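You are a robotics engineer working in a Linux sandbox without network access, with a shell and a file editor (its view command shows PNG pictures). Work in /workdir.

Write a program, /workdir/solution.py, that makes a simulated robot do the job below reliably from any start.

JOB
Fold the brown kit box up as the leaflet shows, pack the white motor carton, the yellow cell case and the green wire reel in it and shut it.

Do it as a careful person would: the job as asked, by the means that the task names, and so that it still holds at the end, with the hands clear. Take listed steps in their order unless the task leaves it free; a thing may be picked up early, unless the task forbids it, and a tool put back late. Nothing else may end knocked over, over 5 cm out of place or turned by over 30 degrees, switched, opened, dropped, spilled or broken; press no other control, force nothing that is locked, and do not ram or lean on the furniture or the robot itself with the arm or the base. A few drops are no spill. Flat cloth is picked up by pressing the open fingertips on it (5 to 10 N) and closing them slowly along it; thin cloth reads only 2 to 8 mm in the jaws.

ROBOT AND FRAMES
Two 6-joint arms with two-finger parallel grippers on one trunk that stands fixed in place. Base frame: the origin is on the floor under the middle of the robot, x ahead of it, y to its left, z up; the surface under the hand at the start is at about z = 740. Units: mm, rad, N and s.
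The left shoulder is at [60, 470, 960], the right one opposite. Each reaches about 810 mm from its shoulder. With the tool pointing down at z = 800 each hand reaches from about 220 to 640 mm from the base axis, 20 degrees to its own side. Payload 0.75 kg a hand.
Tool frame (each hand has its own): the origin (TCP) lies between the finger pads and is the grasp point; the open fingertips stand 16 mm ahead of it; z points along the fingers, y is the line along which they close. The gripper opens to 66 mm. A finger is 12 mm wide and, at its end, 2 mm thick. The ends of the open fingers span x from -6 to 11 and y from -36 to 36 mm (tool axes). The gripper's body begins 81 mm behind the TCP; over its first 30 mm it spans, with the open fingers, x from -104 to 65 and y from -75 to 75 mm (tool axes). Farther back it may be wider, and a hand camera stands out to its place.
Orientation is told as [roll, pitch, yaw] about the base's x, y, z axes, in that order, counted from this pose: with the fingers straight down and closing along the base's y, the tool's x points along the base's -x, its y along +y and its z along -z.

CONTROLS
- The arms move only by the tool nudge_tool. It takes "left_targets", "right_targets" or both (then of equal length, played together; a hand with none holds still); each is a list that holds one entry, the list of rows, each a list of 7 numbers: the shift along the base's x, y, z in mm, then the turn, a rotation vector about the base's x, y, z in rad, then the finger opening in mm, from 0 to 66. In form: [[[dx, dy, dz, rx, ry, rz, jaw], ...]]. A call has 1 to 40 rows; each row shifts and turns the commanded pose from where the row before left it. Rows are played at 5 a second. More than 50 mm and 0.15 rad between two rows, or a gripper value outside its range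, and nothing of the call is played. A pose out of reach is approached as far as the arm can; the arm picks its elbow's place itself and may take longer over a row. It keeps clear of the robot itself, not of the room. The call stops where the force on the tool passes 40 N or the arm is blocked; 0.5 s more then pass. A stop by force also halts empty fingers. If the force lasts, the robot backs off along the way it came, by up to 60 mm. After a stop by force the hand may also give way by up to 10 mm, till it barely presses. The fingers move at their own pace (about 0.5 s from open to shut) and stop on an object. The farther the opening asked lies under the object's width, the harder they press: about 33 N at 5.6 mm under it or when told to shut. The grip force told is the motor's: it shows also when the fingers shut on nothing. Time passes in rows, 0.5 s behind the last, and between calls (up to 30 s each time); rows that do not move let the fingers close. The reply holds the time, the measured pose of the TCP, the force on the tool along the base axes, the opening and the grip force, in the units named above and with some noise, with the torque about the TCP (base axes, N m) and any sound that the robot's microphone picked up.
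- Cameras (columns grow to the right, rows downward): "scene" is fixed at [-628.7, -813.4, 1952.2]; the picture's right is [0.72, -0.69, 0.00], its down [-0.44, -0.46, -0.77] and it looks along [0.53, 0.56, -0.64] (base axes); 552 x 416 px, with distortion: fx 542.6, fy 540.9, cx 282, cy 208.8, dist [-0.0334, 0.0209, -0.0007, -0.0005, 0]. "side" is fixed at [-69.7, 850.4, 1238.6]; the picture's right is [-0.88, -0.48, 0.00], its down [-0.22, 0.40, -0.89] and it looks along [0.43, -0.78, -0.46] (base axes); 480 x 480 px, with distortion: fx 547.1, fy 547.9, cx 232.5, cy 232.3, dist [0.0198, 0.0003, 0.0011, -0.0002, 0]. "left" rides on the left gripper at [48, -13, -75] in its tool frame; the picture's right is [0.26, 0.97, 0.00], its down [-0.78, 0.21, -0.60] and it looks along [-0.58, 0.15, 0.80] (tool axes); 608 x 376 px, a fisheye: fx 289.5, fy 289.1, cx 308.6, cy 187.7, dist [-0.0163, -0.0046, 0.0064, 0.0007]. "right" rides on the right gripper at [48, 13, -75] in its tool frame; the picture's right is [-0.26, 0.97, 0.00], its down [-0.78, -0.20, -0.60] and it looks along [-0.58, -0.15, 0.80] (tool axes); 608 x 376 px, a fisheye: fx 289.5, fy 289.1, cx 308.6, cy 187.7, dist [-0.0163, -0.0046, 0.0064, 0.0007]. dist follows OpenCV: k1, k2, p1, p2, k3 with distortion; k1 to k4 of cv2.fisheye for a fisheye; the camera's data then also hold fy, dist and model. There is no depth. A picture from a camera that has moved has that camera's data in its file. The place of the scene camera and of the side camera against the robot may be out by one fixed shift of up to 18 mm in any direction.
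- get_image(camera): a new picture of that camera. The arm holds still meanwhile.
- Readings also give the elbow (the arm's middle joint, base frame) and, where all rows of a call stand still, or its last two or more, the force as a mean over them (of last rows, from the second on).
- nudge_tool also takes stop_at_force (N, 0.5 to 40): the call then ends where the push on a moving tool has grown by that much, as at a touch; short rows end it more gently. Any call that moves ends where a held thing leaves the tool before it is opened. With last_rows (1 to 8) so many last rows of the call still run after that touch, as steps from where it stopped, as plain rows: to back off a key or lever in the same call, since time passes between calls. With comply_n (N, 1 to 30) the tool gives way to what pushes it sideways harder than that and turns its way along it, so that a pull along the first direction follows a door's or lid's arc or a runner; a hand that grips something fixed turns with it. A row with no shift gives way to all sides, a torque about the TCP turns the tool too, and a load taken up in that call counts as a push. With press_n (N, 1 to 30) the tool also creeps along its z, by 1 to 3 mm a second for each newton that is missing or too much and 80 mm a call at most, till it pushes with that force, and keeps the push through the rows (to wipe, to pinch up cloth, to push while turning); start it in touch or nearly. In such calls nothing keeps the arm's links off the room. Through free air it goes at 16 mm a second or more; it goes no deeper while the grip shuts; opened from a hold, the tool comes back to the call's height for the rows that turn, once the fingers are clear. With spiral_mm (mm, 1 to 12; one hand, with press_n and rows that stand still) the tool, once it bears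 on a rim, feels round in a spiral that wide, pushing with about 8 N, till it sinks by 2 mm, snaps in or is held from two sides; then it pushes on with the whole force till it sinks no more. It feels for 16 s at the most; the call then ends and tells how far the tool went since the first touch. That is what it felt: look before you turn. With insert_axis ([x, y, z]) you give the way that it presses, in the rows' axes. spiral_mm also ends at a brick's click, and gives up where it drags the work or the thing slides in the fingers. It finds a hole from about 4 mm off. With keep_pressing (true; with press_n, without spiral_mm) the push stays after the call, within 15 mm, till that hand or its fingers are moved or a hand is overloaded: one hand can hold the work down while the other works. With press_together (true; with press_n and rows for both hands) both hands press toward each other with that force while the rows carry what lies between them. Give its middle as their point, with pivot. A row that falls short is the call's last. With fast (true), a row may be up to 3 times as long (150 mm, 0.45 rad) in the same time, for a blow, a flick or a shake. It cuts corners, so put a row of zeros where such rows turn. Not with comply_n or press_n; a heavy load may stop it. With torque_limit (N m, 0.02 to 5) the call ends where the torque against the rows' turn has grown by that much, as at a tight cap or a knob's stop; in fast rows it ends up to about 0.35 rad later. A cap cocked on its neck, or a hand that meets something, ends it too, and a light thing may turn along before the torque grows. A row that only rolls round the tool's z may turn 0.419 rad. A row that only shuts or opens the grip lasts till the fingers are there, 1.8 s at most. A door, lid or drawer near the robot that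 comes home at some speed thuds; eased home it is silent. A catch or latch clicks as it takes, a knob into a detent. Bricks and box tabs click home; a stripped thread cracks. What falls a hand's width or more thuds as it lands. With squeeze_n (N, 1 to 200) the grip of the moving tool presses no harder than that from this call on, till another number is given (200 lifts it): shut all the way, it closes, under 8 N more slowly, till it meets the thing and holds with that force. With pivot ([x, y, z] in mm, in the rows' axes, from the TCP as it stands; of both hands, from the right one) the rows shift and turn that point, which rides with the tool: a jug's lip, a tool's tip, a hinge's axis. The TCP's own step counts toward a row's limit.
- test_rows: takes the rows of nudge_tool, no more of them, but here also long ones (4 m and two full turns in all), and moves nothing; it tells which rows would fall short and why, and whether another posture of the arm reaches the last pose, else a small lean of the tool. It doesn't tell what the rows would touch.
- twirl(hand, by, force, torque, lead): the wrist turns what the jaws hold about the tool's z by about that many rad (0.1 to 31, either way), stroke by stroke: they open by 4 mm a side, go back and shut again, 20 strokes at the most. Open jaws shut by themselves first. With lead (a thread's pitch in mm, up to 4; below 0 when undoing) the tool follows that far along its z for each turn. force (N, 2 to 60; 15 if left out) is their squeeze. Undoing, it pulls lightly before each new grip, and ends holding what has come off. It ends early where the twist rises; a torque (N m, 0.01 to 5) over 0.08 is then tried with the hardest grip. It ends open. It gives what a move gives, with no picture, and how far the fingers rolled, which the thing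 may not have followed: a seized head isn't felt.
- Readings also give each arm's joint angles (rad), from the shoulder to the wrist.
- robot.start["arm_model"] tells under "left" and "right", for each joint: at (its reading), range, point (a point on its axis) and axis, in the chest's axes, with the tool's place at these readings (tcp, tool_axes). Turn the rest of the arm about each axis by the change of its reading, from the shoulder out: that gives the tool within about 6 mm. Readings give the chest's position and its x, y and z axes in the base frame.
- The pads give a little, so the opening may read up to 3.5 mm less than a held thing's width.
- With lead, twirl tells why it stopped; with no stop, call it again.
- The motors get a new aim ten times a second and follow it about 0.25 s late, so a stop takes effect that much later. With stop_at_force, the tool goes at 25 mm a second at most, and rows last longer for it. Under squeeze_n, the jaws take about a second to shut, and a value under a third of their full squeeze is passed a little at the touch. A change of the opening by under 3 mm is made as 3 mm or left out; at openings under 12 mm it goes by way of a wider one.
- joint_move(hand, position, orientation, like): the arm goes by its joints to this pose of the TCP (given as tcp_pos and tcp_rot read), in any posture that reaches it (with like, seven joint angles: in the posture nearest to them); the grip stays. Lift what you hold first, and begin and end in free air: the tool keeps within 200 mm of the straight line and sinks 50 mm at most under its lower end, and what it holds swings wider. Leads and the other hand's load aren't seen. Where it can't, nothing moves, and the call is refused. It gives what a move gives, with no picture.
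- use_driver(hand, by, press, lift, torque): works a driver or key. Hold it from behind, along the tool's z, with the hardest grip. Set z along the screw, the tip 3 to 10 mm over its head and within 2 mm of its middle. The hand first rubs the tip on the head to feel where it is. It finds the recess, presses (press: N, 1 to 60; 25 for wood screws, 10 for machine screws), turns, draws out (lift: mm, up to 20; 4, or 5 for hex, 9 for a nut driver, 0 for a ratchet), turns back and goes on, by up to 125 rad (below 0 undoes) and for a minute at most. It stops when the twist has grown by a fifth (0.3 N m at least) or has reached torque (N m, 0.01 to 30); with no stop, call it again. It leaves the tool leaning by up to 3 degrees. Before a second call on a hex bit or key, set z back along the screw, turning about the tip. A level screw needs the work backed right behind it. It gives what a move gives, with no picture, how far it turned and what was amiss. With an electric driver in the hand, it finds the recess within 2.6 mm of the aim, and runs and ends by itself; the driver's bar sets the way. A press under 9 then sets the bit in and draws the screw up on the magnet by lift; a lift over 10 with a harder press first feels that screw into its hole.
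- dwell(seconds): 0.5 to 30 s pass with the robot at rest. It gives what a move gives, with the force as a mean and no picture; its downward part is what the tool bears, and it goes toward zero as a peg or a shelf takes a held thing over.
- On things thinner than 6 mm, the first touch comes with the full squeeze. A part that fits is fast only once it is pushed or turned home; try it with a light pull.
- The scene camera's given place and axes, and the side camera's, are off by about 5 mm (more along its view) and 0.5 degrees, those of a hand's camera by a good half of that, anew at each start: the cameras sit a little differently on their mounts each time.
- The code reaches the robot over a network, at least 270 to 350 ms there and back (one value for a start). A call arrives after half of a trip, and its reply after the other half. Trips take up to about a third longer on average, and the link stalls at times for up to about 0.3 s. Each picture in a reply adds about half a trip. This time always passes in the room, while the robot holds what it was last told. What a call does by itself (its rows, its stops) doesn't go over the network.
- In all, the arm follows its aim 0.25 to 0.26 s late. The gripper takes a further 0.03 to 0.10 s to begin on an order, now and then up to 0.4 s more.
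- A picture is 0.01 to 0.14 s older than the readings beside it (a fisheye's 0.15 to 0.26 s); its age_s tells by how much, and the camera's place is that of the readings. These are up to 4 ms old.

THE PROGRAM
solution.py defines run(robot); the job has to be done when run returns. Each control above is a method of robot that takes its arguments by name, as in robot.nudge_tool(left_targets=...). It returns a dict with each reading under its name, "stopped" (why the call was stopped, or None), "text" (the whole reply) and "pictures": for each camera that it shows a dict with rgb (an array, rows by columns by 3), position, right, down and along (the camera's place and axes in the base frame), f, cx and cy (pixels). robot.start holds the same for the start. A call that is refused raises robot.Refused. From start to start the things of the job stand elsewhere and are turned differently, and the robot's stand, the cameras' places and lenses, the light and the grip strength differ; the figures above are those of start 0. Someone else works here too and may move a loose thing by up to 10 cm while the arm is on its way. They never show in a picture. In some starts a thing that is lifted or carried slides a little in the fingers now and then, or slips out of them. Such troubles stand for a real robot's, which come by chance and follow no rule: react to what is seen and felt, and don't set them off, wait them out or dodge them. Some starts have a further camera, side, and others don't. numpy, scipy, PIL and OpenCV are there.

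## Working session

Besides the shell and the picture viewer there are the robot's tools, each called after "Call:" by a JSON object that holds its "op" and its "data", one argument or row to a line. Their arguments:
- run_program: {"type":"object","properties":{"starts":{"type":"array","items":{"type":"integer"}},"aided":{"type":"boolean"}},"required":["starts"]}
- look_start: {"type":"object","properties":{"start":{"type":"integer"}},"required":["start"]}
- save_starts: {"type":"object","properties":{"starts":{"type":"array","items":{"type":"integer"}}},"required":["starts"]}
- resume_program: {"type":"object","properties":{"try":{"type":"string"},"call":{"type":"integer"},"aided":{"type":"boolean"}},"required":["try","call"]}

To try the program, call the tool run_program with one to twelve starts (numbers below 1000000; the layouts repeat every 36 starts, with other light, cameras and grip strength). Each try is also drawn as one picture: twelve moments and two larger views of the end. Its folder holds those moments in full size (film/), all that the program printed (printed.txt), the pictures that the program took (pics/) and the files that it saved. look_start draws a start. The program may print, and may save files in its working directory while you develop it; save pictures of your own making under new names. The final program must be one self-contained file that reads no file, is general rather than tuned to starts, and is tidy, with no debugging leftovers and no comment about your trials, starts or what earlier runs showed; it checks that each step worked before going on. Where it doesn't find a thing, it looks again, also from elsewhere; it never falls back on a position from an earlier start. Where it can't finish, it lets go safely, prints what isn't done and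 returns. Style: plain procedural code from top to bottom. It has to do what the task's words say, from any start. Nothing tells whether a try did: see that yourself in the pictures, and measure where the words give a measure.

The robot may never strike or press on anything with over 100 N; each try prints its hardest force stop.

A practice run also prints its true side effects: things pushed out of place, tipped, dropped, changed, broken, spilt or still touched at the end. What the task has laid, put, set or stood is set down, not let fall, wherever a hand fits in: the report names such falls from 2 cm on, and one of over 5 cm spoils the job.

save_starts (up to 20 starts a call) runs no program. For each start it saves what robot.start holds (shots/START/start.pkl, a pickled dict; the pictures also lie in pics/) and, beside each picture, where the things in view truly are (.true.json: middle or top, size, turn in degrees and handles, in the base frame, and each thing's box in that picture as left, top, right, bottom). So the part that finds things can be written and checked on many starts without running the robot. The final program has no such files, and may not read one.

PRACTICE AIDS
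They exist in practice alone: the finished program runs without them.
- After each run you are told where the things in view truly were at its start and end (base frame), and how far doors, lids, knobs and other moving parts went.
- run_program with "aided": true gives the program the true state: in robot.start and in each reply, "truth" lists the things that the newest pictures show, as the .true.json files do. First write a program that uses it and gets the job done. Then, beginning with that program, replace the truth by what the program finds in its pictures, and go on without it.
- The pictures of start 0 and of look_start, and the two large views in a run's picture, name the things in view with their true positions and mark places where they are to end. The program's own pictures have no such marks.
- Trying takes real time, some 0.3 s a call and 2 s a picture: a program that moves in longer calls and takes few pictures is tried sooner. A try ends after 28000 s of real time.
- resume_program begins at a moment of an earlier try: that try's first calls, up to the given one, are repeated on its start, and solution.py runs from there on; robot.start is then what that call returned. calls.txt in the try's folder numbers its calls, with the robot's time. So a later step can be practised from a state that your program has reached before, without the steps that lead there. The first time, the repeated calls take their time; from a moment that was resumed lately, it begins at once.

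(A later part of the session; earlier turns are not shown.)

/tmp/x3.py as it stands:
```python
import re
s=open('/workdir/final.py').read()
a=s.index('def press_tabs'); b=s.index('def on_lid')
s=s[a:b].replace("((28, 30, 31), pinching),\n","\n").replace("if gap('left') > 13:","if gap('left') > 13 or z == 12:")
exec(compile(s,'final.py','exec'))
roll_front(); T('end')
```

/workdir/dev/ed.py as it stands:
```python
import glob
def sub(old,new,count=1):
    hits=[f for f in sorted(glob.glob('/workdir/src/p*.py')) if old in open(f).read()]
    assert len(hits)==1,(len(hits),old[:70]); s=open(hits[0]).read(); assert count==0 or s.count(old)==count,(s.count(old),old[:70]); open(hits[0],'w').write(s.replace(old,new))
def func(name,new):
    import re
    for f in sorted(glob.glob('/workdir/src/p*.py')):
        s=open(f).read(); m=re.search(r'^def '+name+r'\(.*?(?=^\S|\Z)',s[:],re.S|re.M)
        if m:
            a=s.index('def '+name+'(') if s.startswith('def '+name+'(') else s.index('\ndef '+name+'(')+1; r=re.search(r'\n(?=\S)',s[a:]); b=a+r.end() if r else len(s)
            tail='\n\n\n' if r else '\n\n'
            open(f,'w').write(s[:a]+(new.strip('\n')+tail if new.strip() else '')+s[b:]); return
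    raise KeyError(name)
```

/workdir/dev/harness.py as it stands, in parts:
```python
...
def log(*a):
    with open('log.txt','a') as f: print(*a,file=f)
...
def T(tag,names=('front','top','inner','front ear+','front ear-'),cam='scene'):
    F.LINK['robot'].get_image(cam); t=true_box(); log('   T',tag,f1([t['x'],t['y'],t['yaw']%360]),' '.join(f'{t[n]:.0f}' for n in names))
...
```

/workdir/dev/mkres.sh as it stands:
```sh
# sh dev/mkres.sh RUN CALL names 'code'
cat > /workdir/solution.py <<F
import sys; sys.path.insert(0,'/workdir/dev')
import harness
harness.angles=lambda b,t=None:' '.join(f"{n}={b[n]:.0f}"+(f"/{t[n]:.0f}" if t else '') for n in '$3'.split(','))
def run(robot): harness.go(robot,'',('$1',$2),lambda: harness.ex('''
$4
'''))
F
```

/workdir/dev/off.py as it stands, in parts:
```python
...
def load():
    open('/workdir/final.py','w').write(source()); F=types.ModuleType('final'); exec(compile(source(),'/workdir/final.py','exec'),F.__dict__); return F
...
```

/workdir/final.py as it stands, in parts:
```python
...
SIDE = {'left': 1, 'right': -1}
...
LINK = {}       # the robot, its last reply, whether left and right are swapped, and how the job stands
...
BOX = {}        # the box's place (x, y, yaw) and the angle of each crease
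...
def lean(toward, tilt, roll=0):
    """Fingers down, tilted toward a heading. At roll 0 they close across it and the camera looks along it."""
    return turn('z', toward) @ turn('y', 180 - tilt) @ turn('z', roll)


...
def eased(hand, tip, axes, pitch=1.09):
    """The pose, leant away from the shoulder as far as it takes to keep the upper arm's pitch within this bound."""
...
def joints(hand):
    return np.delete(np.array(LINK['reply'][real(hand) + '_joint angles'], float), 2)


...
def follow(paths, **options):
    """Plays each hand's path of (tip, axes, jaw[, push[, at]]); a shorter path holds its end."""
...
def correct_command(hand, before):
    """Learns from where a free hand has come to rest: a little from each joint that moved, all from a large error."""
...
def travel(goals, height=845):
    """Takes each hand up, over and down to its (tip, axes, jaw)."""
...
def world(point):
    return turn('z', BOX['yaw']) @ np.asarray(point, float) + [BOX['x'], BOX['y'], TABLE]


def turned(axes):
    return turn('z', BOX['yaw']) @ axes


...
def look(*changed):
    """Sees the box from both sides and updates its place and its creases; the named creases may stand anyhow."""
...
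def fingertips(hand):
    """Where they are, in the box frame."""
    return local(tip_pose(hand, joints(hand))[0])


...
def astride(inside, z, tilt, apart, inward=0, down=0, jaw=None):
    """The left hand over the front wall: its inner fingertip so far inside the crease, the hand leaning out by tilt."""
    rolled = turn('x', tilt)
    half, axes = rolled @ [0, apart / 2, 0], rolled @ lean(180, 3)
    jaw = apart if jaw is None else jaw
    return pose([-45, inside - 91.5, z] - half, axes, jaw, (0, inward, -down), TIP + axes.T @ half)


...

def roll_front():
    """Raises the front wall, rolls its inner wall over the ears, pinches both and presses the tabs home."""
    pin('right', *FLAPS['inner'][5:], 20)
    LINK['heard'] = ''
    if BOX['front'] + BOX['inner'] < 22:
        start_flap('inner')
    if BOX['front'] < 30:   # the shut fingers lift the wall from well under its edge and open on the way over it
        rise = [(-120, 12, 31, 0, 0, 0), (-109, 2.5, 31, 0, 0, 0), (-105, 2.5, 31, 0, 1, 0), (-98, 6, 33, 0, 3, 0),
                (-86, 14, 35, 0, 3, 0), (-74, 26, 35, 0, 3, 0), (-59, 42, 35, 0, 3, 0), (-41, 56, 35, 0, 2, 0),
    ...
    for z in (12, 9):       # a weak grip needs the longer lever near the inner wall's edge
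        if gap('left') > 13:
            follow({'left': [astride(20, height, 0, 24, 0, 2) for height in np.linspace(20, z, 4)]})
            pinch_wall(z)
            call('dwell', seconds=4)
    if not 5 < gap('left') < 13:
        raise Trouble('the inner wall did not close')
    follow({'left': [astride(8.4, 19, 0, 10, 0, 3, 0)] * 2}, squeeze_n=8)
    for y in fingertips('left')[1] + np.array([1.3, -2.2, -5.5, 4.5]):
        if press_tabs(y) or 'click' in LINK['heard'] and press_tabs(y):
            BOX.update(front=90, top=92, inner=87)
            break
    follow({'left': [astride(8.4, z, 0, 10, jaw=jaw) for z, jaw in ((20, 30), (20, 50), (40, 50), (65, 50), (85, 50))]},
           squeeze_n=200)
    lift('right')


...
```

```bash
cd /workdir; python dev/tabs2.py '14[0-9]_*' '15[0-9]_*' '160_*' 2>&1 | cut -c1-420; ls runs | tail -30 | tr '\n' ' '
```

```text
140/14  +1.7(+5,55)CLICK33 |91/89
140/17  +1.3(+6,54)CLICK32 |91/89
140/2  +2.9(+7,55)CLICK34 |91/89
140/20  +2.1(+6,54)hold +3.2(+5,52)stop -2.1(+1,51)stop +8.6(+11,47)slip |90/89
140/28  +2.2(+5,53)CLICK32 |92/89
140/33  +1.6(+6,54)CLICK33 |90/89
140/35  +1.4(+4,52)CLICK30 |90/89
140/5  +0.8(+5,54)stop -0.4(+2,52)hold -5.6(-0,52)hold +8.5(+13,44)slip |91/89
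142/74  +1.8(+5,54)CLICK32 |91/89
142/76  +2.0(+5,53)CLICK32 |91/89
142/79  +1.0(+3,54)CLICK33 |91/89
142/80  +0.1(+4,54)CLICK32 |91/89
154/118  +2.6(+4,53)CLICK32 |91/89
160/140  +2.7(+5,54)slip +0.5(+1,54)stop -4.5(-3,55)stop +4.8(+8,53)stop |50/52 +3.1(+4,55)stop -4.1(-2,55)stop -6.9(-5,52)hold +2.3(+3,52)hold |48/52 +1.0(+4,54)stop -2.1(+0,54)hold -6.7(-4,52)hold +3.0(+5,53)hold |51/52 +0.5(+2,55)stop -5.6(-2,54)hold -5.1(-7,53)hold +1.9(+3,56)sank |49/52 +0.7(+4,54)hold -2.2(+2,52)stop -5.9(-3,52)hold +4.5(+9,51)hold |91/89
160/148  +0.8(+3,53)hold -3.8(-2,52)hold -3.8(-7,51)hold +5.1(+4,52)hold |49/52 +2.8(+3,53)stop -5.9(-3,51)hold -6.0(-6,52)stop +2.0(+2,53)hold |47/52 +1.7(+3,53)hold -0.4(-0,53)hold -4.7(-3,50)hold +3.3(+3,51)hold |50/52 +0.7(+2,52)hold -4.8(-4,51)hold -4.6(-6,52)stop +7.6(+3,51)hold |51/52 +1.1(+5,53)hold +1.8(+3,52)hold -3.4(-1,53)stop +8.8(+8,52)sank |49/52 +4.0(+6,53)stop -1.0(+0,54)hold -1.1(-1,53)hold +7.2(+9,
159_start140 159_start141 159_start142 159_start143 159_start144 159_start145 159_start146 159_start147 159_start148 159_start149 160_start140 160_start148 161_start148 162_start148 163_start148 164_start148 165_start148 166_start148 167_start140 168_start140 169_start140 170_start140 171_start148 172_start148 173_start148 174_start148 175_start140 176_start148 177_start148 178_start140 
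```

```bash
cd /workdir; for r in 165 177; do echo == $r; grep -v " go " runs/${r}_*/log.txt | sed 's/r\[[^]]*\]//g; s/d\[[^]]*\]//g' | cut -c1-170 | sed -n '/T 16/,$p'; done
```

```text
== 165
   T 16 [449.6 48.1 182.4] 90.5 60.3 119.2 grip 6.6 heard  None
340 <module>:2 l [-47.8 -88.9 16.2]   F[-3 2 12] g9.1 | r [65.9 -88.4 52.3]   F[-1 0 26] g0.0  
   T r24 [449.4 48.2 182.3] 90.0 69.4 110.6 grip 7.4 heard  None
343 <module>:2 l [-48.4 -88.8 15.9]   F[-3 2 12] g8.9 | r [65.4 -87.8 51.8]   F[2 5 33] g0.0  
   T r28 [449.4 48.1 182.3] 89.9 71.2 108.9 grip 7.5 heard  None
yc 2.6572912989515487
346 <module>:2 l [-45.6 -90.0 59.9]   F[-3 4 -2] g0.0 | r [66.0 -87.0 49.6]   F[-1 -1 24] g0.0  ['heard: click, click']
   T up [449.9 48.9 182.7] 89.5 85.1 95.3 grip 0.9 heard click, click None
349 <module>:2 l [-44.4 -86.6 50.6]   F[-1 1 14] g0.0 | r [65.5 -86.0 49.2]   F[-2 -2 22] g0.0  
   T l12 [449.8 48.9 182.7] 90.5 93.7 86.8 grip 1.3 heard click, click None
352 <module>:2 l [-44.7 -87.2 76.4]   F[-0 -0 -4] g0.0 | r [64.2 -90.0 78.5]   F[-0 0 -4] g0.0  
   T end [449.8 49.1 182.5] 89.4 92.5 86.6 grip 1.5 heard click, click None
wall 49 t 667.6
== 177
   T 16 [450.7 49.8 183.2] 90.5 59.6 119.9 tab y 6.41 z 3.84 
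343 <module>:2 l [-46.4 -91.2 10.3]   F[1 -1 9] g8.4 | r [64.8 -89.2 52.2]   F[1 6 25] g0.0  
345 <module>:2 l [-46.4 -91.2 10.3]   F[-1 -0 8] g8.5 | r [63.4 -89.0 52.9]   F[-2 -2 30] g0.0  
347 <module>:2 l [-45.8 -90.5 9.2]   F[-3 2 14] g8.5 | r [63.6 -88.5 52.2]   F[2 6 27] g0.0  
   T r28 [451.3 49.9 183.2] 90.2 67.8 112.2 tab y 6.40 z 2.98 
350 <module>:2 l [-46.7 -92.2 66.5]   F[2 -2 -4] g0.0 | r [64.2 -88.5 51.5]   F[-8 -13 24] g0.0  
   T up [451.2 50.0 183.3] 89.7 72.0 106.8 tab y 7.57 z 2.58 
353 <module>:2 l [-43.7 -88.3 51.3]   F[7 -6 16] g0.0  ['heard: click, click']
   T l12 [451.2 49.9 183.3] 90.6 89.9 90.5 tab y 6.56 z 0.34 click, click
TROUBLE in
wall 40 t 674.8
```

```bash
cd /workdir; cat > /tmp/steps.py <<'E'
import sys,glob,re
def nums(s): return [float(v) for v in s.split()]
for pat in sys.argv[1:]:
  for d in sorted(glob.glob('/workdir/runs/'+pat)):
    try: L=open(d+'/log.txt').read().split('\n')
    except Exception: continue
    s=''; first=None
    for l in L:
        w=l.split()
        if len(w)>2 and w[1].startswith('press_tabs') and '| r' in l:
            m=re.findall(r'([lr]) \[([^]]*)\] d\[([^]]*)\] r\[[^]]*\] F\[([^]]*)\] g([\d.]+)',l); (_,lp,ld,lf,lg),(_,rp,rd,rf,rg)=m
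            first=first or w[1]
            if w[1]==first: s+=' ||'
            s+=f" {w[1][11:]}:{nums(rp)[2]:.0f}/{nums(rf)[2]:.0f}"+('C' if 'click' in l else '')+('S' if 'stopped' in l else '')
    if s: print(d.split('/')[-1].replace('_start','/'),s[:260])
E
python /tmp/steps.py '13[6-9]_*' '14[0-9]_*' '15[0-9]_*' '160_*'
```

```text
139/28  || 1049:54/16 1055:52/28 1055:50/27 1055:50/32 1055:50/36 1058:50/20 1064:79/-5
140/14  || 1048:55/16 1054:54/26 1054:53/30 1054:51/33C 1057:52/20 1063:81/-5
140/17  || 1048:54/16 1054:52/23 1054:53/30 1054:51/32C 1057:50/19 1063:81/-5
140/2  || 1048:55/17 1054:52/26 1054:52/29 1054:50/34C 1057:51/20 1063:80/-4
140/20  || 1048:54/18 1054:53/28 1054:54/32 1054:52/33 1054:52/37 1057:76/-2 1063:96/-5 || 1048:52/17 1054:52/26 1054:51/31 1054:51/36 1054:51/4S 1063:76/-4 || 1048:51/17 1054:51/26 1054:52/32 1054:52/36 1054:52/4S 1063:80/-4 || 1048:47/17 1054:45/26 1057:45/27 1063:
140/28  || 1048:53/17 1054:52/26 1054:51/28 1054:50/32C 1057:50/20 1063:82/-4
140/33  || 1048:54/17 1054:53/27 1054:54/31 1054:51/33C 1057:50/20 1063:82/-4
140/35  || 1048:52/16 1054:51/26 1054:52/27 1054:50/30C 1057:49/20 1063:82/-4
140/5  || 1048:54/19 1054:54/28 1054:53/33 1054:52/35 1054:54/1S 1063:74/-5 || 1048:52/21 1054:52/29 1054:52/31 1054:51/36 1054:52/38 1057:53/22 1063:80/-5 || 1048:52/17 1054:52/25 1054:52/31 1054:52/37 1054:52/38 1057:52/20 1063:79/-4 || 1048:44/15 1057:44/25 1063:
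142/74  || 1048:54/16 1054:53/26 1054:53/32 1054:51/32C 1057:51/20 1063:80/-5
142/76  || 1048:53/17 1054:52/24 1054:51/29 1054:49/32C 1057:49/21 1063:80/-4
142/79  || 1048:54/18 1054:53/28 1054:52/32 1054:51/33C 1057:52/22 1063:81/-5
142/80  || 1048:54/17 1054:54/27 1054:54/29 1054:51/32C 1057:51/22 1063:80/-4
154/118  || 1048:53/18 1054:53/26 1054:53/28 1054:51/32C 1057:50/21 1063:83/-4
160/140  || 1050:54/17 1056:44/24 1059:44/23 1065:81/-4 || 1050:54/17 1056:55/26 1056:54/30 1056:54/38 1056:57/0S 1065:75/-4 || 1050:55/19 1056:54/28 1056:53/31 1056:53/37 1056:54/6S 1065:78/-4 || 1050:53/19 1056:52/29 1056:53/30 1056:53/37 1056:54/4S 1065:79/-4 || 10
160/148  || 1050:53/17 1056:52/26 1056:51/32 1056:52/36 1056:52/36 1059:52/22 1065:83/-4 || 1050:52/14 1056:50/26 1056:50/32 1056:50/30 1056:50/33 1059:50/20 1065:77/-6 || 1050:51/17 1056:51/29 1056:50/30 1056:51/36 1056:50/39 1059:51/21 1065:75/-6 || 1050:52/15 1056:
```

```bash
cd /workdir; cat > /tmp/e.py <<'E'
from ed import *
func('press_tabs', '''
def press_along(inside):
    """The left hand leaves the front wall's sides and adds its push on the wall's top until the tabs click."""
    rising = (18, 20), (22, 20), (35, 20), (50, 20), (62, 20), *[(62, 0)] * 3
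    follow({'left': [astride(inside, z, 0, 0, jaw=jaw) for z, jaw in rising]})
    inside = 2 * inside - 89 - fingertips('left')[1]
    for keys in (((58, 0), (56, 4), (54, 8), (53, 12)), *[((52, force - 2), (52, force)) for force in (17, 22, 26)]):
        follow({'left': [astride(inside, z, 0, 0, 0, force) for z, force in keys]})
        if 'click' in LINK['heard'] or fingertips('left')[2] < 45:
            break


def press_tabs(y, most):
    """The left hand holds the front wall closed and the right presses on its top. Tells whether the tabs went home."""
    def ridge(z, force=0):
        return world([66, y, z]) + 2 * np.sign(axes[2, 1]) * axes[:, 1], axes, 0, (0, 0, -force)

    def is_stuck():
        return 'click' not in LINK['heard'] and fingertips('right')[2] > 46

    axes, home = eased('right', world([66, y, 52]), turned(lean(225, 32, -90)), 1.0)[1], False
    travel({'right': ridge(72)}, 812)
    follow({'right': [ridge(*key) for key in ((66,), (62,), (58,), (56, 4), (55, 8), (54, 12), (53, 16))],
            'left': [astride(8.4, 19, 0, 10, 0, 3, 0)]}, squeeze_n=8)
    top = fingertips('right')[2]
    try:
        for force, pull in ((24, 10), (28, 10), (most, 10), (28, 18)):
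            if is_stuck():
                follow({'right': [ridge(52, force - less) for less in (3, 1, 0)],
                        'left': [astride(8.4, 17, 0, 10, 0, pull, 0)]})
        entered = 'click' in LINK['heard'] or 46 < fingertips('right')[2] < top - 2.8
        inside, force = fingertips('left')[1] + 91.5, 26 if is_stuck() else 24
        follow({'left': [astride(8.4, 17, 0, 10, 0, 0, jaw) for jaw in (0, 12, 12, 15, 15)],
                'right': [ridge(52, force)]})
        if entered:     # the tabs go all the way only once the wall is let go
            follow({'right': [ridge(51, force) for force in (23, 26, 28, 28, 28)]})
            home = True
        if is_stuck():
            press_along(inside)
    except Trouble as why:
        print(f'pressing the tabs home: {why}')
    leaving, left = ((53, 12), (55, 4), (60, 0), (68, 0), (78, 0)), [astride(8.4, 19, 0, 10, jaw=15)]
    if fingertips('left')[2] > 35:
        home = home or 'click' in LINK['heard']
        left = [astride(fingertips('left')[1] + 91.5, z + 2, 0, 0, 0, force / 2) for z, force in leaving]
    follow({'right': [ridge(*key) for key in leaving], 'left': left})
    for hand in SIDE:
        correct_command(hand, joints(hand))
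    return home
''')
sub('''    for y in fingertips('left')[1] + np.array([1.3, -2.2, -5.5, 4.5]):
        if press_tabs(y) or 'click' in LINK['heard'] and press_tabs(y):
            BOX.update(front=90, top=92, inner=87)
            break
    follow({'left': [astride(8.4, z, 0, 10, jaw=jaw) for z, jaw in ((20, 30), (20, 50), (40, 50), (65, 50), (85, 50))]},
           squeeze_n=200)
''','''    middle, leaving = fingertips('left')[1], ((20, 30), (20, 50), (40, 50), (65, 50), (85, 50))
    for offset, most in ((1.3, 31), (0.3, 28), (-2.2, 31), (3, 28)):
        home = press_tabs(middle + offset, most)
        if home:
            BOX.update(front=90, top=92, inner=87)
        if fingertips('left')[2] > 35:
            leaving = leaving[-1:]
        if home or len(leaving) == 1:
            break
    follow({'left': [astride(8.4, z, 0, 10, jaw=jaw) for z, jaw in leaving]}, squeeze_n=200)
''')
E
cd dev; PYTHONPATH=. python /tmp/e.py && python -c "import off; off.load()"; cd ..; awk 'length>120' final.py; sh dev/mkres.sh 160 301 front,top,inner "roll_front(); look('front'); T('end')"; cat solution.py; grep -n "def T" dev/harness.py
```

```text
import sys; sys.path.insert(0,'/workdir/dev')
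import harness
harness.angles=lambda b,t=None:' '.join(f"{n}={b[n]:.0f}"+(f"/{t[n]:.0f}" if t else '') for n in 'front,top,inner'.split(','))
def run(robot): harness.go(robot,'',('160',301),lambda: harness.ex('''
roll_front(); look('front'); T('end')
'''))
106:def T(tag,names=('front','top','inner','front ear+','front ear-'),cam='scene'):
```

Call:
{"op": "resume_program", "data": {
  "try": "160_start148",
  "call": 301,
  "aided": true
}}

```text
start 148: the program ran to its end; ended at 706 s after 82 calls; force stops 2, the hardest at 40 N; side effects: none; picture: runs/179_start148/film.png
truly, at the start (base frame, mm): brown kit box middle [450.0, 220.0, 741.0], turned 176.0 degrees; white motor carton middle [589.0, 501.0, 755.0], turned 64.0 degrees; brown kit box inside top [450.0, 218.0, 743.0], turned 176.0 degrees; yellow cell case middle [436.0, -302.0, 751.0], turned 157.0 degrees; green wire reel middle [413.0, 469.0, 754.0], turned 18.0 degrees; brown kit box right lid wing middle [332.0, -3.0, 741.0], turned to 0.0 degrees (shut 90.0, open 0.0); brown kit box right back ear middle [331.0, 112.0, 741.0], turned to 0.0 degrees (shut 90.0, open 0.0); brown kit box lid middle [433.0, -7.0, 741.0], turned to 0.0 degrees (shut 90.0, open 0.0); brown kit box right front ear middle [348.0, 345.0, 741.0], turned to -0.0 degrees (shut 90.0, open 0.0); brown kit box inner wall middle [462.0, 391.0, 741.0], turned to 0.0 degrees (shut 90.0, open 0.0); brown kit box wall top middle [460.0, 363.0, 741.0], turned to -0.0 degrees (shut 90.0, open 0.0); brown kit box back wall middle [441.0, 104.0, 741.0], turned to -0.0 degrees (shut 90.0, open 0.0); brown kit box lid flap middle [425.0, -113.0, 741.0], turned to 0.0 degrees (shut 90.0, open 0.0);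 brown kit box front wall middle [458.0, 336.0, 741.0], turned to -0.0 degrees (shut 90.0, open 0.0); brown kit box right side middle [339.0, 228.0, 741.0], turned to 0.0 degrees (shut 90.0, open 0.0); brown kit box left lid wing middle [534.0, -18.0, 741.0], turned to 0.0 degrees (shut 90.0, open 0.0)
truly, at the end (base frame, mm): brown kit box middle [444.0, 50.0, 742.0], turned -179.0 degrees; white motor carton middle [589.0, 501.0, 755.0], turned 64.0 degrees; brown kit box inside top [444.0, 48.0, 743.0], turned -179.0 degrees; yellow cell case middle [438.0, -385.0, 751.0], turned -179.0 degrees; green wire reel middle [406.0, 495.0, 754.0], turned 18.0 degrees; brown kit box wall top middle [442.0, 138.0, 790.0], turned to 93.2 degrees (shut 90.0, open 0.0); brown kit box lid flap middle [453.0, -284.0, 742.0], turned to 0.3 degrees (shut 90.0, open 0.0); brown kit box lid middle [450.0, -177.0, 741.0], turned to 0.1 degrees (shut 90.0, open 0.0); brown kit box front wall middle [442.0, 142.0, 766.0], turned to 89.4 degrees (shut 90.0, open 0.0); brown kit box right lid wing middle [349.0, -183.0, 742.0], turned to 0.1 degrees (shut 90.0, open 0.0); brown kit box right front ear middle [385.0, 137.0, 765.0], turned to 89.6 degrees (shut 90.0, open 0.0); brown kit box inner wall middle [442.0, 135.0, 766.0], turned to 85.9 degrees (shut 90.0, open 0.0); brown kit box left front ear middle [498.0, 140.0, 765.0], turned to 89.6 degrees (shut 90.0, open 0.0); brown kit box left lid wing middle [551.0, -178.0, 742.0], turned to 0.2 degrees (shut 90.0, open 0.0); brown kit box right back ear middle [388.0, -41.0, 765.0], turned to 87.5 degrees (shut 90.0, open 0.0); brown kit box back wall middle [447.0, -66.0, 742.0], turned to -0.1 degrees (shut 90.0, open 0.0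)
truly, parts that move: brown kit box right lid wing turns from 90 (shut) to 0 (open) degrees: 0 at the start, 0 to 0.1 on the way, 0.1 at the end; brown kit box right back ear turns from 90 (shut) to 0 (open) degrees: 0 at the start, 0 to 87.8 on the way, 87.5 at the end; brown kit box lid turns from 90 (shut) to 0 (open) degrees: 0 at the start, -0.3 to 0.2 on the way, 0.1 at the end; brown kit box right front ear turns from 90 (shut) to 0 (open) degrees: -0 at the start, -0 to 94 on the way, 89.6 at the end; brown kit box inner wall turns from 90 (shut) to 0 (open) degrees: 0 at the start, 0 to 135.6 on the way, 85.9 at the end; brown kit box wall top turns from 90 (shut) to 0 (open) degrees: -0 at the start, -0 to 95.3 on the way, 93.2 at the end; brown kit box back wall turns from 90 (shut) to 0 (open) degrees: -0 at the start, -1.5 to 0.4 on the way, -0.1 at the end; brown kit box lid flap turns from 90 (shut) to 0 (open) degrees: 0 at the start, 0 to 0.3 on the way, 0.3 at the end
pressing the tabs home: stopped in row 3 (right hand): the force on the tool passed its limit at 40 N (the readings are from after the stop); the commanded pose is now the measured one
pressing the tabs home: stopped in row 3 (right hand): the force on the tool passed its limit at 40 N (the readings are from after the stop); the commanded pose is now the measured one
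```

```bash
cd /workdir; grep -v " go " $(ls -d runs/* | tail -1)/log.txt | sed 's/r\[[^]]*\]//g; s/d\[[^]]*\]//g' | cut -c1-170 | sed -n '/press_tabs/,$p'
```

```text
332 press_tabs:1064 l [-47.2 -86.9 24.5]   F[-2 2 10] g9.8 | r [66.0 -83.5 52.0]   F[-2 -3 18] g0.0  
334 press_tabs:1070 l [-46.1 -87.1 18.1]   F[0 -1 2] g8.9 | r [67.1 -80.4 43.8]   F[-2 -5 2] g0.0 stopped in row 3 (right hand): the force on the tool passed its limit at
336 press_tabs:1087 l [-45.5 -89.6 18.3]   F[6 -4 1] g13.9 | r [64.7 -85.2 80.3]   F[-1 -2 -5] g0.0  
340 press_tabs:1064 l [-47.0 -90.8 17.8]   F[-0 -1 6] g8.5 | r [67.5 -84.4 49.4]   F[2 5 18] g1.4  
342 press_tabs:1070 l [-46.5 -90.7 17.2]   F[2 -1 6] g8.6 | r [66.5 -81.6 43.8]   F[-2 -5 1] g0.0 stopped in row 3 (right hand): the force on the tool passed its limit at
344 press_tabs:1087 l [-45.1 -87.8 19.3]   F[-9 6 0] g15.5 | r [66.9 -86.2 77.2]   F[-0 2 -4] g0.0  
348 press_tabs:1064 l [-43.2 -90.8 15.0]   F[4 -5 6] g8.8 | r [65.6 -86.8 52.8]   F[0 1 16] g0.0  
350 press_tabs:1070 l [-44.3 -90.3 14.5]   F[4 -4 14] g8.8 | r [65.7 -86.0 50.7]   F[3 9 26] g0.0  
352 press_tabs:1070 l [-43.6 -89.5 14.5]   F[4 -5 13] g8.8 | r [65.7 -85.6 51.4]   F[4 13 27] g0.0  
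354 press_tabs:1070 l [-44.0 -90.6 13.4]   F[4 -5 13] g8.8 | r [65.3 -86.2 51.8]   F[-2 -1 36] g0.0  
356 press_tabs:1070 l [-43.1 -90.8 9.7]   F[2 -2 15] g9.1 | r [65.4 -87.0 50.9]   F[4 10 31] g0.0  
358 press_tabs:1074 l [-46.2 -87.6 16.1]   F[-1 1 -4] g14.9 | r [65.8 -86.6 51.5]   F[6 12 22] g0.0  
360 press_along:1046 l [-46.2 -91.0 65.0]   F[-2 0 -4] g0.0  
362 press_along:1049 l [-43.5 -88.2 52.1]   F[0 -1 18] g0.0  
364 press_along:1049 l [-43.7 -88.0 52.4]   F[12 -11 21] g0.0  
366 press_along:1049 l [-43.7 -88.0 52.4]   F[6 -7 26] g0.0  
368 press_along:1049 l [-43.8 -88.1 51.6]   F[5 -3 24] g0.0  ['heard: click, click']
370 press_tabs:1087 l [-42.6 -87.8 75.5]   F[1 -1 -5] g0.0 | r [64.4 -86.7 79.0]   F[-0 2 -5] g0.0  
372 roll_front:1131 l [-43.5 -86.5 82.8]   F[-2 3 -4] g50.0  
374 roll_front:1132 r [66.3 -88.0 141.7]   F[1 0 -4] g0.0  
382 LOOK ('front',) [444.1 49.7 181.5] err [-2.5 -3.3 -0.7] front=91/89 top=98/93 inner=92/86
   T end [444.1 49.7 181.5] 89 93 86 90 90
wall 72 t 703.2
```

```bash
cd /workdir; sh dev/mkres.sh 160 297 front,top,inner "roll_front(); look('front'); T('end')"
```

```text
(no output)
```

Call:
{"op": "resume_program", "data": {
  "try": "160_start140",
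  "call": 297,
  "aided": true
}}

```text
start 140: the program ran to its end; ended at 658 s after 58 calls; force stops 0; side effects: none; picture: runs/180_start140/film.png
truly, at the start (base frame, mm): brown kit box middle [326.0, 74.0, 741.0], turned -168.0 degrees; white motor carton middle [499.0, 311.0, 755.0], turned -75.0 degrees; brown kit box inside top [326.0, 72.0, 743.0], turned -168.0 degrees; yellow cell case middle [384.0, -451.0, 751.0], turned 110.0 degrees; green wire reel middle [309.0, 411.0, 754.0], turned 113.0 degrees; brown kit box left front ear middle [411.0, 211.0, 741.0], turned to -0.0 degrees (shut 90.0, open 0.0); brown kit box inner wall middle [291.0, 242.0, 741.0], turned to 0.0 degrees (shut 90.0, open 0.0); brown kit box wall top middle [297.0, 215.0, 741.0], turned to -0.0 degrees (shut 90.0, open 0.0); brown kit box front wall middle [302.0, 188.0, 741.0], turned to -0.0 degrees (shut 90.0, open 0.0); brown kit box right back ear middle [240.0, -62.0, 741.0], turned to 0.0 degrees (shut 90.0, open 0.0); brown kit box back wall middle [349.0, -40.0, 741.0], turned to -0.0 degrees (shut 90.0, open 0.0); brown kit box right lid wing middle [273.0, -172.0, 741.0], turned to 0.0 degrees (shut 90.0, open 0.0); brown kit box right side middle [217.0, 51.0, 741.0], turned to 0.0 degrees (shut 90.0, open 0.0); brown kit box lid middle [371.0, -149.0, 741.0], turned to 0.0 degrees (shut 90.0, open 0.0); brown kit box left side middle [435.0, 96.0, 741.0], turned to 0.0 degrees (shut 90.0, open 0.0); brown kit box left back ear middle [458.0, -18.0, 741.0], turned to 0.0 degrees (shut 90.0, open 0.0)
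truly, at the end (base frame, mm): brown kit box middle [439.0, 48.0, 742.0], turned -178.0 degrees; white motor carton middle [496.0, 373.0, 755.0], turned 0.0 degrees; brown kit box inside top [439.0, 46.0, 743.0], turned -178.0 degrees; yellow cell case middle [384.0, -451.0, 751.0], turned 110.0 degrees; green wire reel middle [309.0, 411.0, 754.0], turned 113.0 degrees; brown kit box wall top middle [436.0, 136.0, 790.0], turned to 93.5 degrees (shut 90.0, open 0.0); brown kit box lid flap middle [451.0, -286.0, 742.0], turned to 0.1 degrees (shut 90.0, open 0.0); brown kit box front wall middle [435.0, 139.0, 766.0], turned to 89.4 degrees (shut 90.0, open 0.0); brown kit box lid middle [447.0, -179.0, 741.0], turned to 0.0 degrees (shut 90.0, open 0.0); brown kit box right front ear middle [379.0, 134.0, 765.0], turned to 89.6 degrees (shut 90.0, open 0.0); brown kit box inner wall middle [436.0, 132.0, 766.0], turned to 85.6 degrees (shut 90.0, open 0.0); brown kit box right lid wing middle [346.0, -186.0, 742.0], turned to 0.2 degrees (shut 90.0, open 0.0); brown kit box left front ear middle [492.0, 138.0, 765.0], turned to 89.6 degrees (shut 90.0, open 0.0); brown kit box left lid wing middle [548.0, -179.0, 742.0], turned to 0.2 degrees (shut 90.0, open 0.0); brown kit box right back ear middle [384.0, -44.0, 765.0], turned to 87.9 degrees (shut 90.0, open 0.0); brown kit box back wall middle [443.0, -69.0, 742.0], turned to -0.0 degrees (shut 90.0, open 0.0)
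truly, parts that move: brown kit box left front ear turns from 90 (shut) to 0 (open) degrees: -0 at the start, -0 to 90.2 on the way, 89.6 at the end; brown kit box inner wall turns from 90 (shut) to 0 (open) degrees: 0 at the start, 0 to 140.6 on the way, 85.6 at the end; brown kit box wall top turns from 90 (shut) to 0 (open) degrees: -0 at the start, -0 to 95 on the way, 93.5 at the end; brown kit box front wall turns from 90 (shut) to 0 (open) degrees: -0 at the start, -1 to 90.7 on the way, 89.4 at the end; brown kit box right back ear turns from 90 (shut) to 0 (open) degrees: 0 at the start, 0 to 88.1 on the way, 87.9 at the end; brown kit box back wall turns from 90 (shut) to 0 (open) degrees: -0 at the start, -0.8 to 0.2 on the way, -0 at the end; brown kit box right lid wing turns from 90 (shut) to 0 (open) degrees: 0 at the start, 0 to 0.2 on the way, 0.2 at the end; brown kit box right side turns from 90 (shut) to 0 (open) degrees: 0 at the start, 0 to 91.2 on the way, 91.2 at the end
```

```bash
cd /workdir; grep -v " go " $(ls -d runs/* | tail -1)/log.txt | sed 's/r\[[^]]*\]//g; s/d\[[^]]*\]//g' | cut -c1-170 | sed -n '/press_tabs/,$p'
```

```text
330 press_tabs:1064 l [-46.2 -89.8 20.3]   F[2 -1 10] g8.6 | r [65.5 -86.4 54.2]   F[2 7 17] g0.0  
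332 press_tabs:1070 l [-44.4 -90.9 12.1]   F[2 -1 9] g9.0 | r [65.9 -86.8 53.5]   F[4 10 26] g0.0  
334 press_tabs:1070 l [-44.1 -91.1 11.0]   F[3 -1 8] g9.0 | r [65.6 -86.7 53.5]   F[2 6 32] g0.0  
336 press_tabs:1070 l [-44.2 -91.1 10.0]   F[-1 1 6] g9.0 | r [66.4 -85.4 51.1]   F[5 14 33] g0.0  ['heard: click, click']
338 press_tabs:1074 l [-48.0 -89.6 17.7]   F[-1 1 -3] g15.2 | r [66.2 -86.5 51.3]   F[-2 -4 22] g0.0  
340 press_tabs:1077 r [66.2 -86.5 51.4]   F[5 11 31] g0.0  
342 press_tabs:1087 l [-47.6 -88.8 20.8]   F[-4 5 -4] g15.2 | r [64.5 -88.1 82.0]   F[-2 -2 -4] g0.0  
344 roll_front:1131 l [-43.2 -92.2 83.4]   F[2 -2 -5] g50.0  
346 roll_front:1132 r [64.9 -86.9 140.6]   F[-1 -1 -4] g0.0  
354 LOOK ('front',) [438.7 47.6 182.1] err [-0.6 -0.9 -0.2] front=91/89 top=100/94 inner=87/86
   T end [438.7 47.6 182.1] 89 94 86 90 90
wall 53 t 655.9
```

```bash
cd /workdir; sh dev/mkres.sh 160 297 front,top,inner "_pt=press_tabs
def press_tabs(y,most): return _pt(y,28)
call('dwell',seconds=1); roll_front(); look('front'); T('end')"
```

```text
(no output)
```

Call:
{"op": "resume_program", "data": {
  "try": "160_start140",
  "call": 297,
  "aided": true
}}

```text
start 140: the program ran to its end; ended at 659 s after 59 calls; force stops 0; side effects: none; picture: runs/181_start140/film.png
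truly, at the start (base frame, mm): brown kit box middle [326.0, 74.0, 741.0], turned -168.0 degrees; white motor carton middle [499.0, 311.0, 755.0], turned -75.0 degrees; brown kit box inside top [326.0, 72.0, 743.0], turned -168.0 degrees; yellow cell case middle [384.0, -451.0, 751.0], turned 110.0 degrees; green wire reel middle [309.0, 411.0, 754.0], turned 113.0 degrees; brown kit box left front ear middle [411.0, 211.0, 741.0], turned to -0.0 degrees (shut 90.0, open 0.0); brown kit box inner wall middle [291.0, 242.0, 741.0], turned to 0.0 degrees (shut 90.0, open 0.0); brown kit box wall top middle [297.0, 215.0, 741.0], turned to -0.0 degrees (shut 90.0, open 0.0); brown kit box front wall middle [302.0, 188.0, 741.0], turned to -0.0 degrees (shut 90.0, open 0.0); brown kit box right back ear middle [240.0, -62.0, 741.0], turned to 0.0 degrees (shut 90.0, open 0.0); brown kit box back wall middle [349.0, -40.0, 741.0], turned to -0.0 degrees (shut 90.0, open 0.0); brown kit box right lid wing middle [273.0, -172.0, 741.0], turned to 0.0 degrees (shut 90.0, open 0.0); brown kit box right side middle [217.0, 51.0, 741.0], turned to 0.0 degrees (shut 90.0, open 0.0); brown kit box lid middle [371.0, -149.0, 741.0], turned to 0.0 degrees (shut 90.0, open 0.0); brown kit box left side middle [435.0, 96.0, 741.0], turned to 0.0 degrees (shut 90.0, open 0.0); brown kit box left back ear middle [458.0, -18.0, 741.0], turned to 0.0 degrees (shut 90.0, open 0.0)
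truly, at the end (base frame, mm): brown kit box middle [438.0, 47.0, 742.0], turned -178.0 degrees; white motor carton middle [496.0, 373.0, 755.0], turned 0.0 degrees; brown kit box inside top [438.0, 45.0, 743.0], turned -178.0 degrees; yellow cell case middle [384.0, -451.0, 751.0], turned 110.0 degrees; green wire reel middle [309.0, 411.0, 754.0], turned 113.0 degrees; brown kit box wall top middle [435.0, 135.0, 791.0], turned to 89.8 degrees (shut 90.0, open 0.0); brown kit box lid flap middle [448.0, -287.0, 742.0], turned to 0.1 degrees (shut 90.0, open 0.0); brown kit box front wall middle [435.0, 138.0, 766.0], turned to 89.4 degrees (shut 90.0, open 0.0); brown kit box lid middle [445.0, -181.0, 741.0], turned to 0.1 degrees (shut 90.0, open 0.0); brown kit box right front ear middle [379.0, 133.0, 765.0], turned to 89.6 degrees (shut 90.0, open 0.0); brown kit box inner wall middle [436.0, 131.0, 766.0], turned to 89.4 degrees (shut 90.0, open 0.0); brown kit box right lid wing middle [344.0, -187.0, 742.0], turned to 0.2 degrees (shut 90.0, open 0.0); brown kit box left front ear middle [492.0, 137.0, 765.0], turned to 89.6 degrees (shut 90.0, open 0.0); brown kit box left lid wing middle [546.0, -181.0, 742.0], turned to 0.2 degrees (shut 90.0, open 0.0); brown kit box right back ear middle [382.0, -44.0, 766.0], turned to 88.0 degrees (shut 90.0, open 0.0); brown kit box back wall middle [442.0, -70.0, 742.0], turned to -0.1 degrees (shut 90.0, open 0.0)
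truly, parts that move: brown kit box left front ear turns from 90 (shut) to 0 (open) degrees: -0 at the start, -0 to 90.2 on the way, 89.6 at the end; brown kit box inner wall turns from 90 (shut) to 0 (open) degrees: 0 at the start, 0 to 139.8 on the way, 89.4 at the end; brown kit box wall top turns from 90 (shut) to 0 (open) degrees: -0 at the start, -0 to 90.4 on the way, 89.8 at the end; brown kit box front wall turns from 90 (shut) to 0 (open) degrees: -0 at the start, -1 to 90.7 on the way, 89.4 at the end; brown kit box right back ear turns from 90 (shut) to 0 (open) degrees: 0 at the start, 0 to 88.1 on the way, 88 at the end; brown kit box back wall turns from 90 (shut) to 0 (open) degrees: -0 at the start, -1.1 to 0.2 on the way, -0.1 at the end; brown kit box right lid wing turns from 90 (shut) to 0 (open) degrees: 0 at the start, 0 to 0.2 on the way, 0.2 at the end; brown kit box right side turns from 90 (shut) to 0 (open) degrees: 0 at the start, 0 to 91.1 on the way, 91.1 at the end
```

```bash
cd /workdir; cat > /tmp/sh2.sh <<'E'
cd /workdir; grep -v " go " $(ls -d runs/* | tail -1)/log.txt | sed 's/r\[[^]]*\]//g; s/d\[[^]]*\]//g' | cut -c1-130 | sed -n '/press_tabs/,$p'
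E
sh /tmp/sh2.sh; sh dev/mkres.sh 160 301 front,top,inner "_pt=press_tabs
def press_tabs(y,most): return _pt(y,28)
call('dwell',seconds=1); roll_front(); look('front'); T('end')"
```

```text
331 press_tabs:1064 l [-46.8 -88.9 22.4]   F[3 -3 10] g8.6 | r [67.0 -86.5 54.1]   F[3 7 19] g0.0  
333 press_tabs:1070 l [-45.9 -89.2 14.0]   F[1 2 9] g9.2 | r [67.0 -86.8 53.9]   F[5 10 25] g0.0  
335 press_tabs:1070 l [-45.6 -89.5 12.9]   F[-1 1 8] g9.0 | r [67.3 -86.9 53.8]   F[2 5 33] g0.0  
337 press_tabs:1070 l [-45.3 -89.7 11.3]   F[-1 1 7] g9.0 | r [67.4 -86.7 51.8]   F[0 1 29] g0.0  ['heard: click, click']
339 press_tabs:1074 l [-48.5 -88.2 19.6]   F[-3 2 -4] g15.2 | r [67.6 -86.1 51.0]   F[0 2 22] g0.0  
341 press_tabs:1077 r [67.6 -86.8 51.4]   F[4 9 29] g0.0  
343 press_tabs:1087 l [-47.6 -89.0 23.2]   F[-2 -0 -4] g15.2 | r [66.8 -88.1 80.6]   F[-2 -3 -4] g0.0  
345 roll_front:1131 l [-43.4 -91.6 81.5]   F[2 -2 -4] g50.0  
347 roll_front:1132 r [67.1 -87.6 141.0]   F[-0 -0 -5] g0.0  
355 LOOK ('front',) [438.0 46.7 181.7] err [-0.8 -1.1 -0.2] front=90/89 top=90/90 inner=87/89
   T end [438.0 46.7 181.7] 89 90 89 90 90
wall 56 t 656.3
```

Call:
{"op": "resume_program", "data": {
  "try": "160_start148",
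  "call": 301,
  "aided": true
}}

```text
start 148: the program ran to its end; ended at 680 s after 59 calls; force stops 0; side effects: none; picture: runs/182_start148/film.png
truly, at the start (base frame, mm): brown kit box middle [450.0, 220.0, 741.0], turned 176.0 degrees; white motor carton middle [589.0, 501.0, 755.0], turned 64.0 degrees; brown kit box inside top [450.0, 218.0, 743.0], turned 176.0 degrees; yellow cell case middle [436.0, -302.0, 751.0], turned 157.0 degrees; green wire reel middle [413.0, 469.0, 754.0], turned 18.0 degrees; brown kit box right lid wing middle [332.0, -3.0, 741.0], turned to 0.0 degrees (shut 90.0, open 0.0); brown kit box right back ear middle [331.0, 112.0, 741.0], turned to 0.0 degrees (shut 90.0, open 0.0); brown kit box lid middle [433.0, -7.0, 741.0], turned to 0.0 degrees (shut 90.0, open 0.0); brown kit box right front ear middle [348.0, 345.0, 741.0], turned to -0.0 degrees (shut 90.0, open 0.0); brown kit box inner wall middle [462.0, 391.0, 741.0], turned to 0.0 degrees (shut 90.0, open 0.0); brown kit box wall top middle [460.0, 363.0, 741.0], turned to -0.0 degrees (shut 90.0, open 0.0); brown kit box back wall middle [441.0, 104.0, 741.0], turned to -0.0 degrees (shut 90.0, open 0.0); brown kit box lid flap middle [425.0, -113.0, 741.0], turned to 0.0 degrees (shut 90.0, open 0.0); brown kit box front wall middle [458.0, 336.0, 741.0], turned to -0.0 degrees (shut 90.0, open 0.0); brown kit box right side middle [339.0, 228.0, 741.0], turned to 0.0 degrees (shut 90.0, open 0.0); brown kit box left lid wing middle [534.0, -18.0, 741.0], turned to 0.0 degrees (shut 90.0, open 0.0)
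truly, at the end (base frame, mm): brown kit box middle [450.0, 50.0, 741.0], turned -178.0 degrees; white motor carton middle [589.0, 501.0, 755.0], turned 64.0 degrees; brown kit box inside top [450.0, 48.0, 743.0], turned -178.0 degrees; yellow cell case middle [438.0, -385.0, 751.0], turned -179.0 degrees; green wire reel middle [406.0, 495.0, 754.0], turned 18.0 degrees; brown kit box wall top middle [447.0, 139.0, 791.0], turned to 89.2 degrees (shut 90.0, open 0.0); brown kit box lid flap middle [462.0, -283.0, 742.0], turned to 0.2 degrees (shut 90.0, open 0.0); brown kit box lid middle [458.0, -177.0, 742.0], turned to -0.1 degrees (shut 90.0, open 0.0); brown kit box right lid wing middle [357.0, -184.0, 742.0], turned to 0.1 degrees (shut 90.0, open 0.0); brown kit box front wall middle [447.0, 142.0, 766.0], turned to 89.4 degrees (shut 90.0, open 0.0); brown kit box right front ear middle [390.0, 136.0, 765.0], turned to 89.6 degrees (shut 90.0, open 0.0); brown kit box inner wall middle [447.0, 135.0, 766.0], turned to 90.0 degrees (shut 90.0, open 0.0); brown kit box left front ear middle [503.0, 140.0, 765.0], turned to 89.6 degrees (shut 90.0, open 0.0); brown kit box left lid wing middle [559.0, -177.0, 742.0], turned to 0.2 degrees (shut 90.0, open 0.0); brown kit box right back ear middle [395.0, -41.0, 765.0], turned to 87.7 degrees (shut 90.0, open 0.0); brown kit box back wall middle [454.0, -66.0, 742.0], turned to 0.1 degrees (shut 90.0, open 0.0)
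truly, parts that move: brown kit box right lid wing turns from 90 (shut) to 0 (open) degrees: 0 at the start, 0 to 0.1 on the way, 0.1 at the end; brown kit box right back ear turns from 90 (shut) to 0 (open) degrees: 0 at the start, 0 to 87.8 on the way, 87.7 at the end; brown kit box lid turns from 90 (shut) to 0 (open) degrees: 0 at the start, -0.3 to 0 on the way, -0.1 at the end; brown kit box right front ear turns from 90 (shut) to 0 (open) degrees: -0 at the start, -0 to 90.2 on the way, 89.6 at the end; brown kit box inner wall turns from 90 (shut) to 0 (open) degrees: 0 at the start, 0 to 139.8 on the way, 90 at the end; brown kit box wall top turns from 90 (shut) to 0 (open) degrees: -0 at the start, -0 to 89.8 on the way, 89.2 at the end; brown kit box back wall turns from 90 (shut) to 0 (open) degrees: -0 at the start, -1.8 to 0.2 on the way, 0.1 at the end; brown kit box lid flap turns from 90 (shut) to 0 (open) degrees: 0 at the start, 0 to 0.3 on the way, 0.2 at the end
```

```bash
sh /tmp/sh2.sh
```

```text
335 press_tabs:1064 l [-47.4 -89.2 21.5]   F[-1 1 10] g9.2 | r [65.5 -86.8 53.1]   F[-2 -3 18] g0.0  
337 press_tabs:1070 l [-47.7 -89.8 19.4]   F[-4 3 13] g8.9 | r [65.0 -86.2 51.5]   F[4 10 25] g0.0  
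339 press_tabs:1070 l [-48.0 -90.0 19.2]   F[-3 3 12] g8.9 | r [65.1 -85.8 51.3]   F[-0 3 32] g0.0  
341 press_tabs:1070 l [-48.1 -89.4 18.1]   F[-4 3 10] g9.0 | r [65.6 -85.6 50.0]   F[0 3 29] g0.0  ['heard: click, click']
343 press_tabs:1074 l [-45.7 -88.9 18.0]   F[-2 2 -4] g15.0 | r [65.4 -85.7 51.1]   F[-3 -4 22] g0.0  
345 press_tabs:1077 r [65.4 -85.7 49.9]   F[5 12 29] g0.0  
347 press_tabs:1087 l [-45.6 -89.6 19.4]   F[2 -1 -5] g15.0 | r [64.6 -90.4 80.1]   F[1 2 -4] g0.0  
349 roll_front:1131 l [-45.2 -89.3 82.6]   F[1 -1 -4] g50.5  
351 roll_front:1132 r [65.1 -89.1 142.0]   F[-0 2 -5] g0.0  
359 LOOK ('front',) [450.1 50.2 182.0] err [-2.3 -3.4 -0.7] front=91/89 top=95/89 inner=94/90
   T end [450.1 50.2 182.0] 89 89 90 90 90
wall 64 t 677.8
```

```bash
cd /workdir; cat > /tmp/e.py <<'E'
from ed import *
sub("((24, 10), (28, 10), (most, 10), (28, 18))","((24, 10), (28, 10), (28, 10), (most, 10), (28, 18))")
E
cd dev; PYTHONPATH=. python /tmp/e.py && python -c "import off; off.load()"; cd ..
python - <<'E'
s=open('/workdir/final.py').read()
a=s.index('def press_tabs'); b=s.index('def roll_front')
open('/tmp/x3.py','w').write(s[a:b].replace("((24, 10), (28, 10), (28, 10), (most, 10), (28, 18))","((24, 10), (26, 10))")+"\ncall('dwell',seconds=2); roll_front(); look('front'); T('end')\n")
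E
sh dev/mkres.sh 160 297 front,top,inner "exec(open('/tmp/x3.py').read())"
```

```text
(no output)
```

Call:
{"op": "resume_program", "data": {
  "try": "160_start140",
  "call": 297,
  "aided": true
}}

```text
start 140: the program ran to its end; ended at 665 s after 63 calls; force stops 0; side effects: none; picture: runs/183_start140/film.png
truly, at the start (base frame, mm): brown kit box middle [326.0, 74.0, 741.0], turned -168.0 degrees; white motor carton middle [499.0, 311.0, 755.0], turned -75.0 degrees; brown kit box inside top [326.0, 72.0, 743.0], turned -168.0 degrees; yellow cell case middle [384.0, -451.0, 751.0], turned 110.0 degrees; green wire reel middle [309.0, 411.0, 754.0], turned 113.0 degrees; brown kit box left front ear middle [411.0, 211.0, 741.0], turned to -0.0 degrees (shut 90.0, open 0.0); brown kit box inner wall middle [291.0, 242.0, 741.0], turned to 0.0 degrees (shut 90.0, open 0.0); brown kit box wall top middle [297.0, 215.0, 741.0], turned to -0.0 degrees (shut 90.0, open 0.0); brown kit box front wall middle [302.0, 188.0, 741.0], turned to -0.0 degrees (shut 90.0, open 0.0); brown kit box right back ear middle [240.0, -62.0, 741.0], turned to 0.0 degrees (shut 90.0, open 0.0); brown kit box back wall middle [349.0, -40.0, 741.0], turned to -0.0 degrees (shut 90.0, open 0.0); brown kit box right lid wing middle [273.0, -172.0, 741.0], turned to 0.0 degrees (shut 90.0, open 0.0); brown kit box right side middle [217.0, 51.0, 741.0], turned to 0.0 degrees (shut 90.0, open 0.0); brown kit box lid middle [371.0, -149.0, 741.0], turned to 0.0 degrees (shut 90.0, open 0.0); brown kit box left side middle [435.0, 96.0, 741.0], turned to 0.0 degrees (shut 90.0, open 0.0); brown kit box left back ear middle [458.0, -18.0, 741.0],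 turned to 0.0 degrees (shut 90.0, open 0.0)
truly, at the end (base frame, mm): brown kit box middle [439.0, 46.0, 742.0], turned -177.0 degrees; white motor carton middle [496.0, 373.0, 755.0], turned 0.0 degrees; brown kit box inside top [439.0, 45.0, 743.0], turned -177.0 degrees; yellow cell case middle [384.0, -451.0, 751.0], turned 110.0 degrees; green wire reel middle [309.0, 411.0, 754.0], turned 113.0 degrees; brown kit box wall top middle [435.0, 135.0, 790.0], turned to 93.5 degrees (shut 90.0, open 0.0); brown kit box lid flap middle [455.0, -287.0, 742.0], turned to 0.1 degrees (shut 90.0, open 0.0); brown kit box lid middle [450.0, -181.0, 741.0], turned to 0.1 degrees (shut 90.0, open 0.0); brown kit box right lid wing middle [349.0, -189.0, 742.0], turned to 0.2 degrees (shut 90.0, open 0.0); brown kit box front wall middle [435.0, 138.0, 766.0], turned to 89.5 degrees (shut 90.0, open 0.0); brown kit box inner wall middle [435.0, 131.0, 766.0], turned to 85.6 degrees (shut 90.0, open 0.0); brown kit box right front ear middle [378.0, 132.0, 765.0], turned to 89.6 degrees (shut 90.0, open 0.0); brown kit box left front ear middle [491.0, 137.0, 765.0], turned to 89.6 degrees (shut 90.0, open 0.0); brown kit box left lid wing middle [551.0, -179.0, 742.0], turned to 0.2 degrees (shut 90.0, open 0.0); brown kit box right back ear middle [385.0, -45.0, 765.0], turned to 88.0 degrees (shut 90.0, open 0.0); brown kit box back wall middle [444.0, -70.0, 742.0], turned to -0.1 degrees (shut 90.0, open 0.0)
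truly, parts that move: brown kit box left front ear turns from 90 (shut) to 0 (open) degrees: -0 at the start, -0 to 90.5 on the way, 89.6 at the end; brown kit box inner wall turns from 90 (shut) to 0 (open) degrees: 0 at the start, 0 to 137.2 on the way, 85.6 at the end; brown kit box wall top turns from 90 (shut) to 0 (open) degrees: -0 at the start, -0.8 to 94.8 on the way, 93.5 at the end; brown kit box front wall turns from 90 (shut) to 0 (open) degrees: -0 at the start, -1 to 90.7 on the way, 89.5 at the end; brown kit box right back ear turns from 90 (shut) to 0 (open) degrees: 0 at the start, 0 to 88.1 on the way, 88 at the end; brown kit box back wall turns from 90 (shut) to 0 (open) degrees: -0 at the start, -1.5 to 0.2 on the way, -0.1 at the end; brown kit box right lid wing turns from 90 (shut) to 0 (open) degrees: 0 at the start, 0 to 0.2 on the way, 0.2 at the end; brown kit box right side turns from 90 (shut) to 0 (open) degrees: 0 at the start, 0 to 92 on the way, 91.5 at the end
```

```bash
cd /workdir; sh /tmp/sh2.sh; sh dev/mkres.sh 160 301 front,top,inner "exec(open('/tmp/x3.py').read())"
```

```text
(no output)
```

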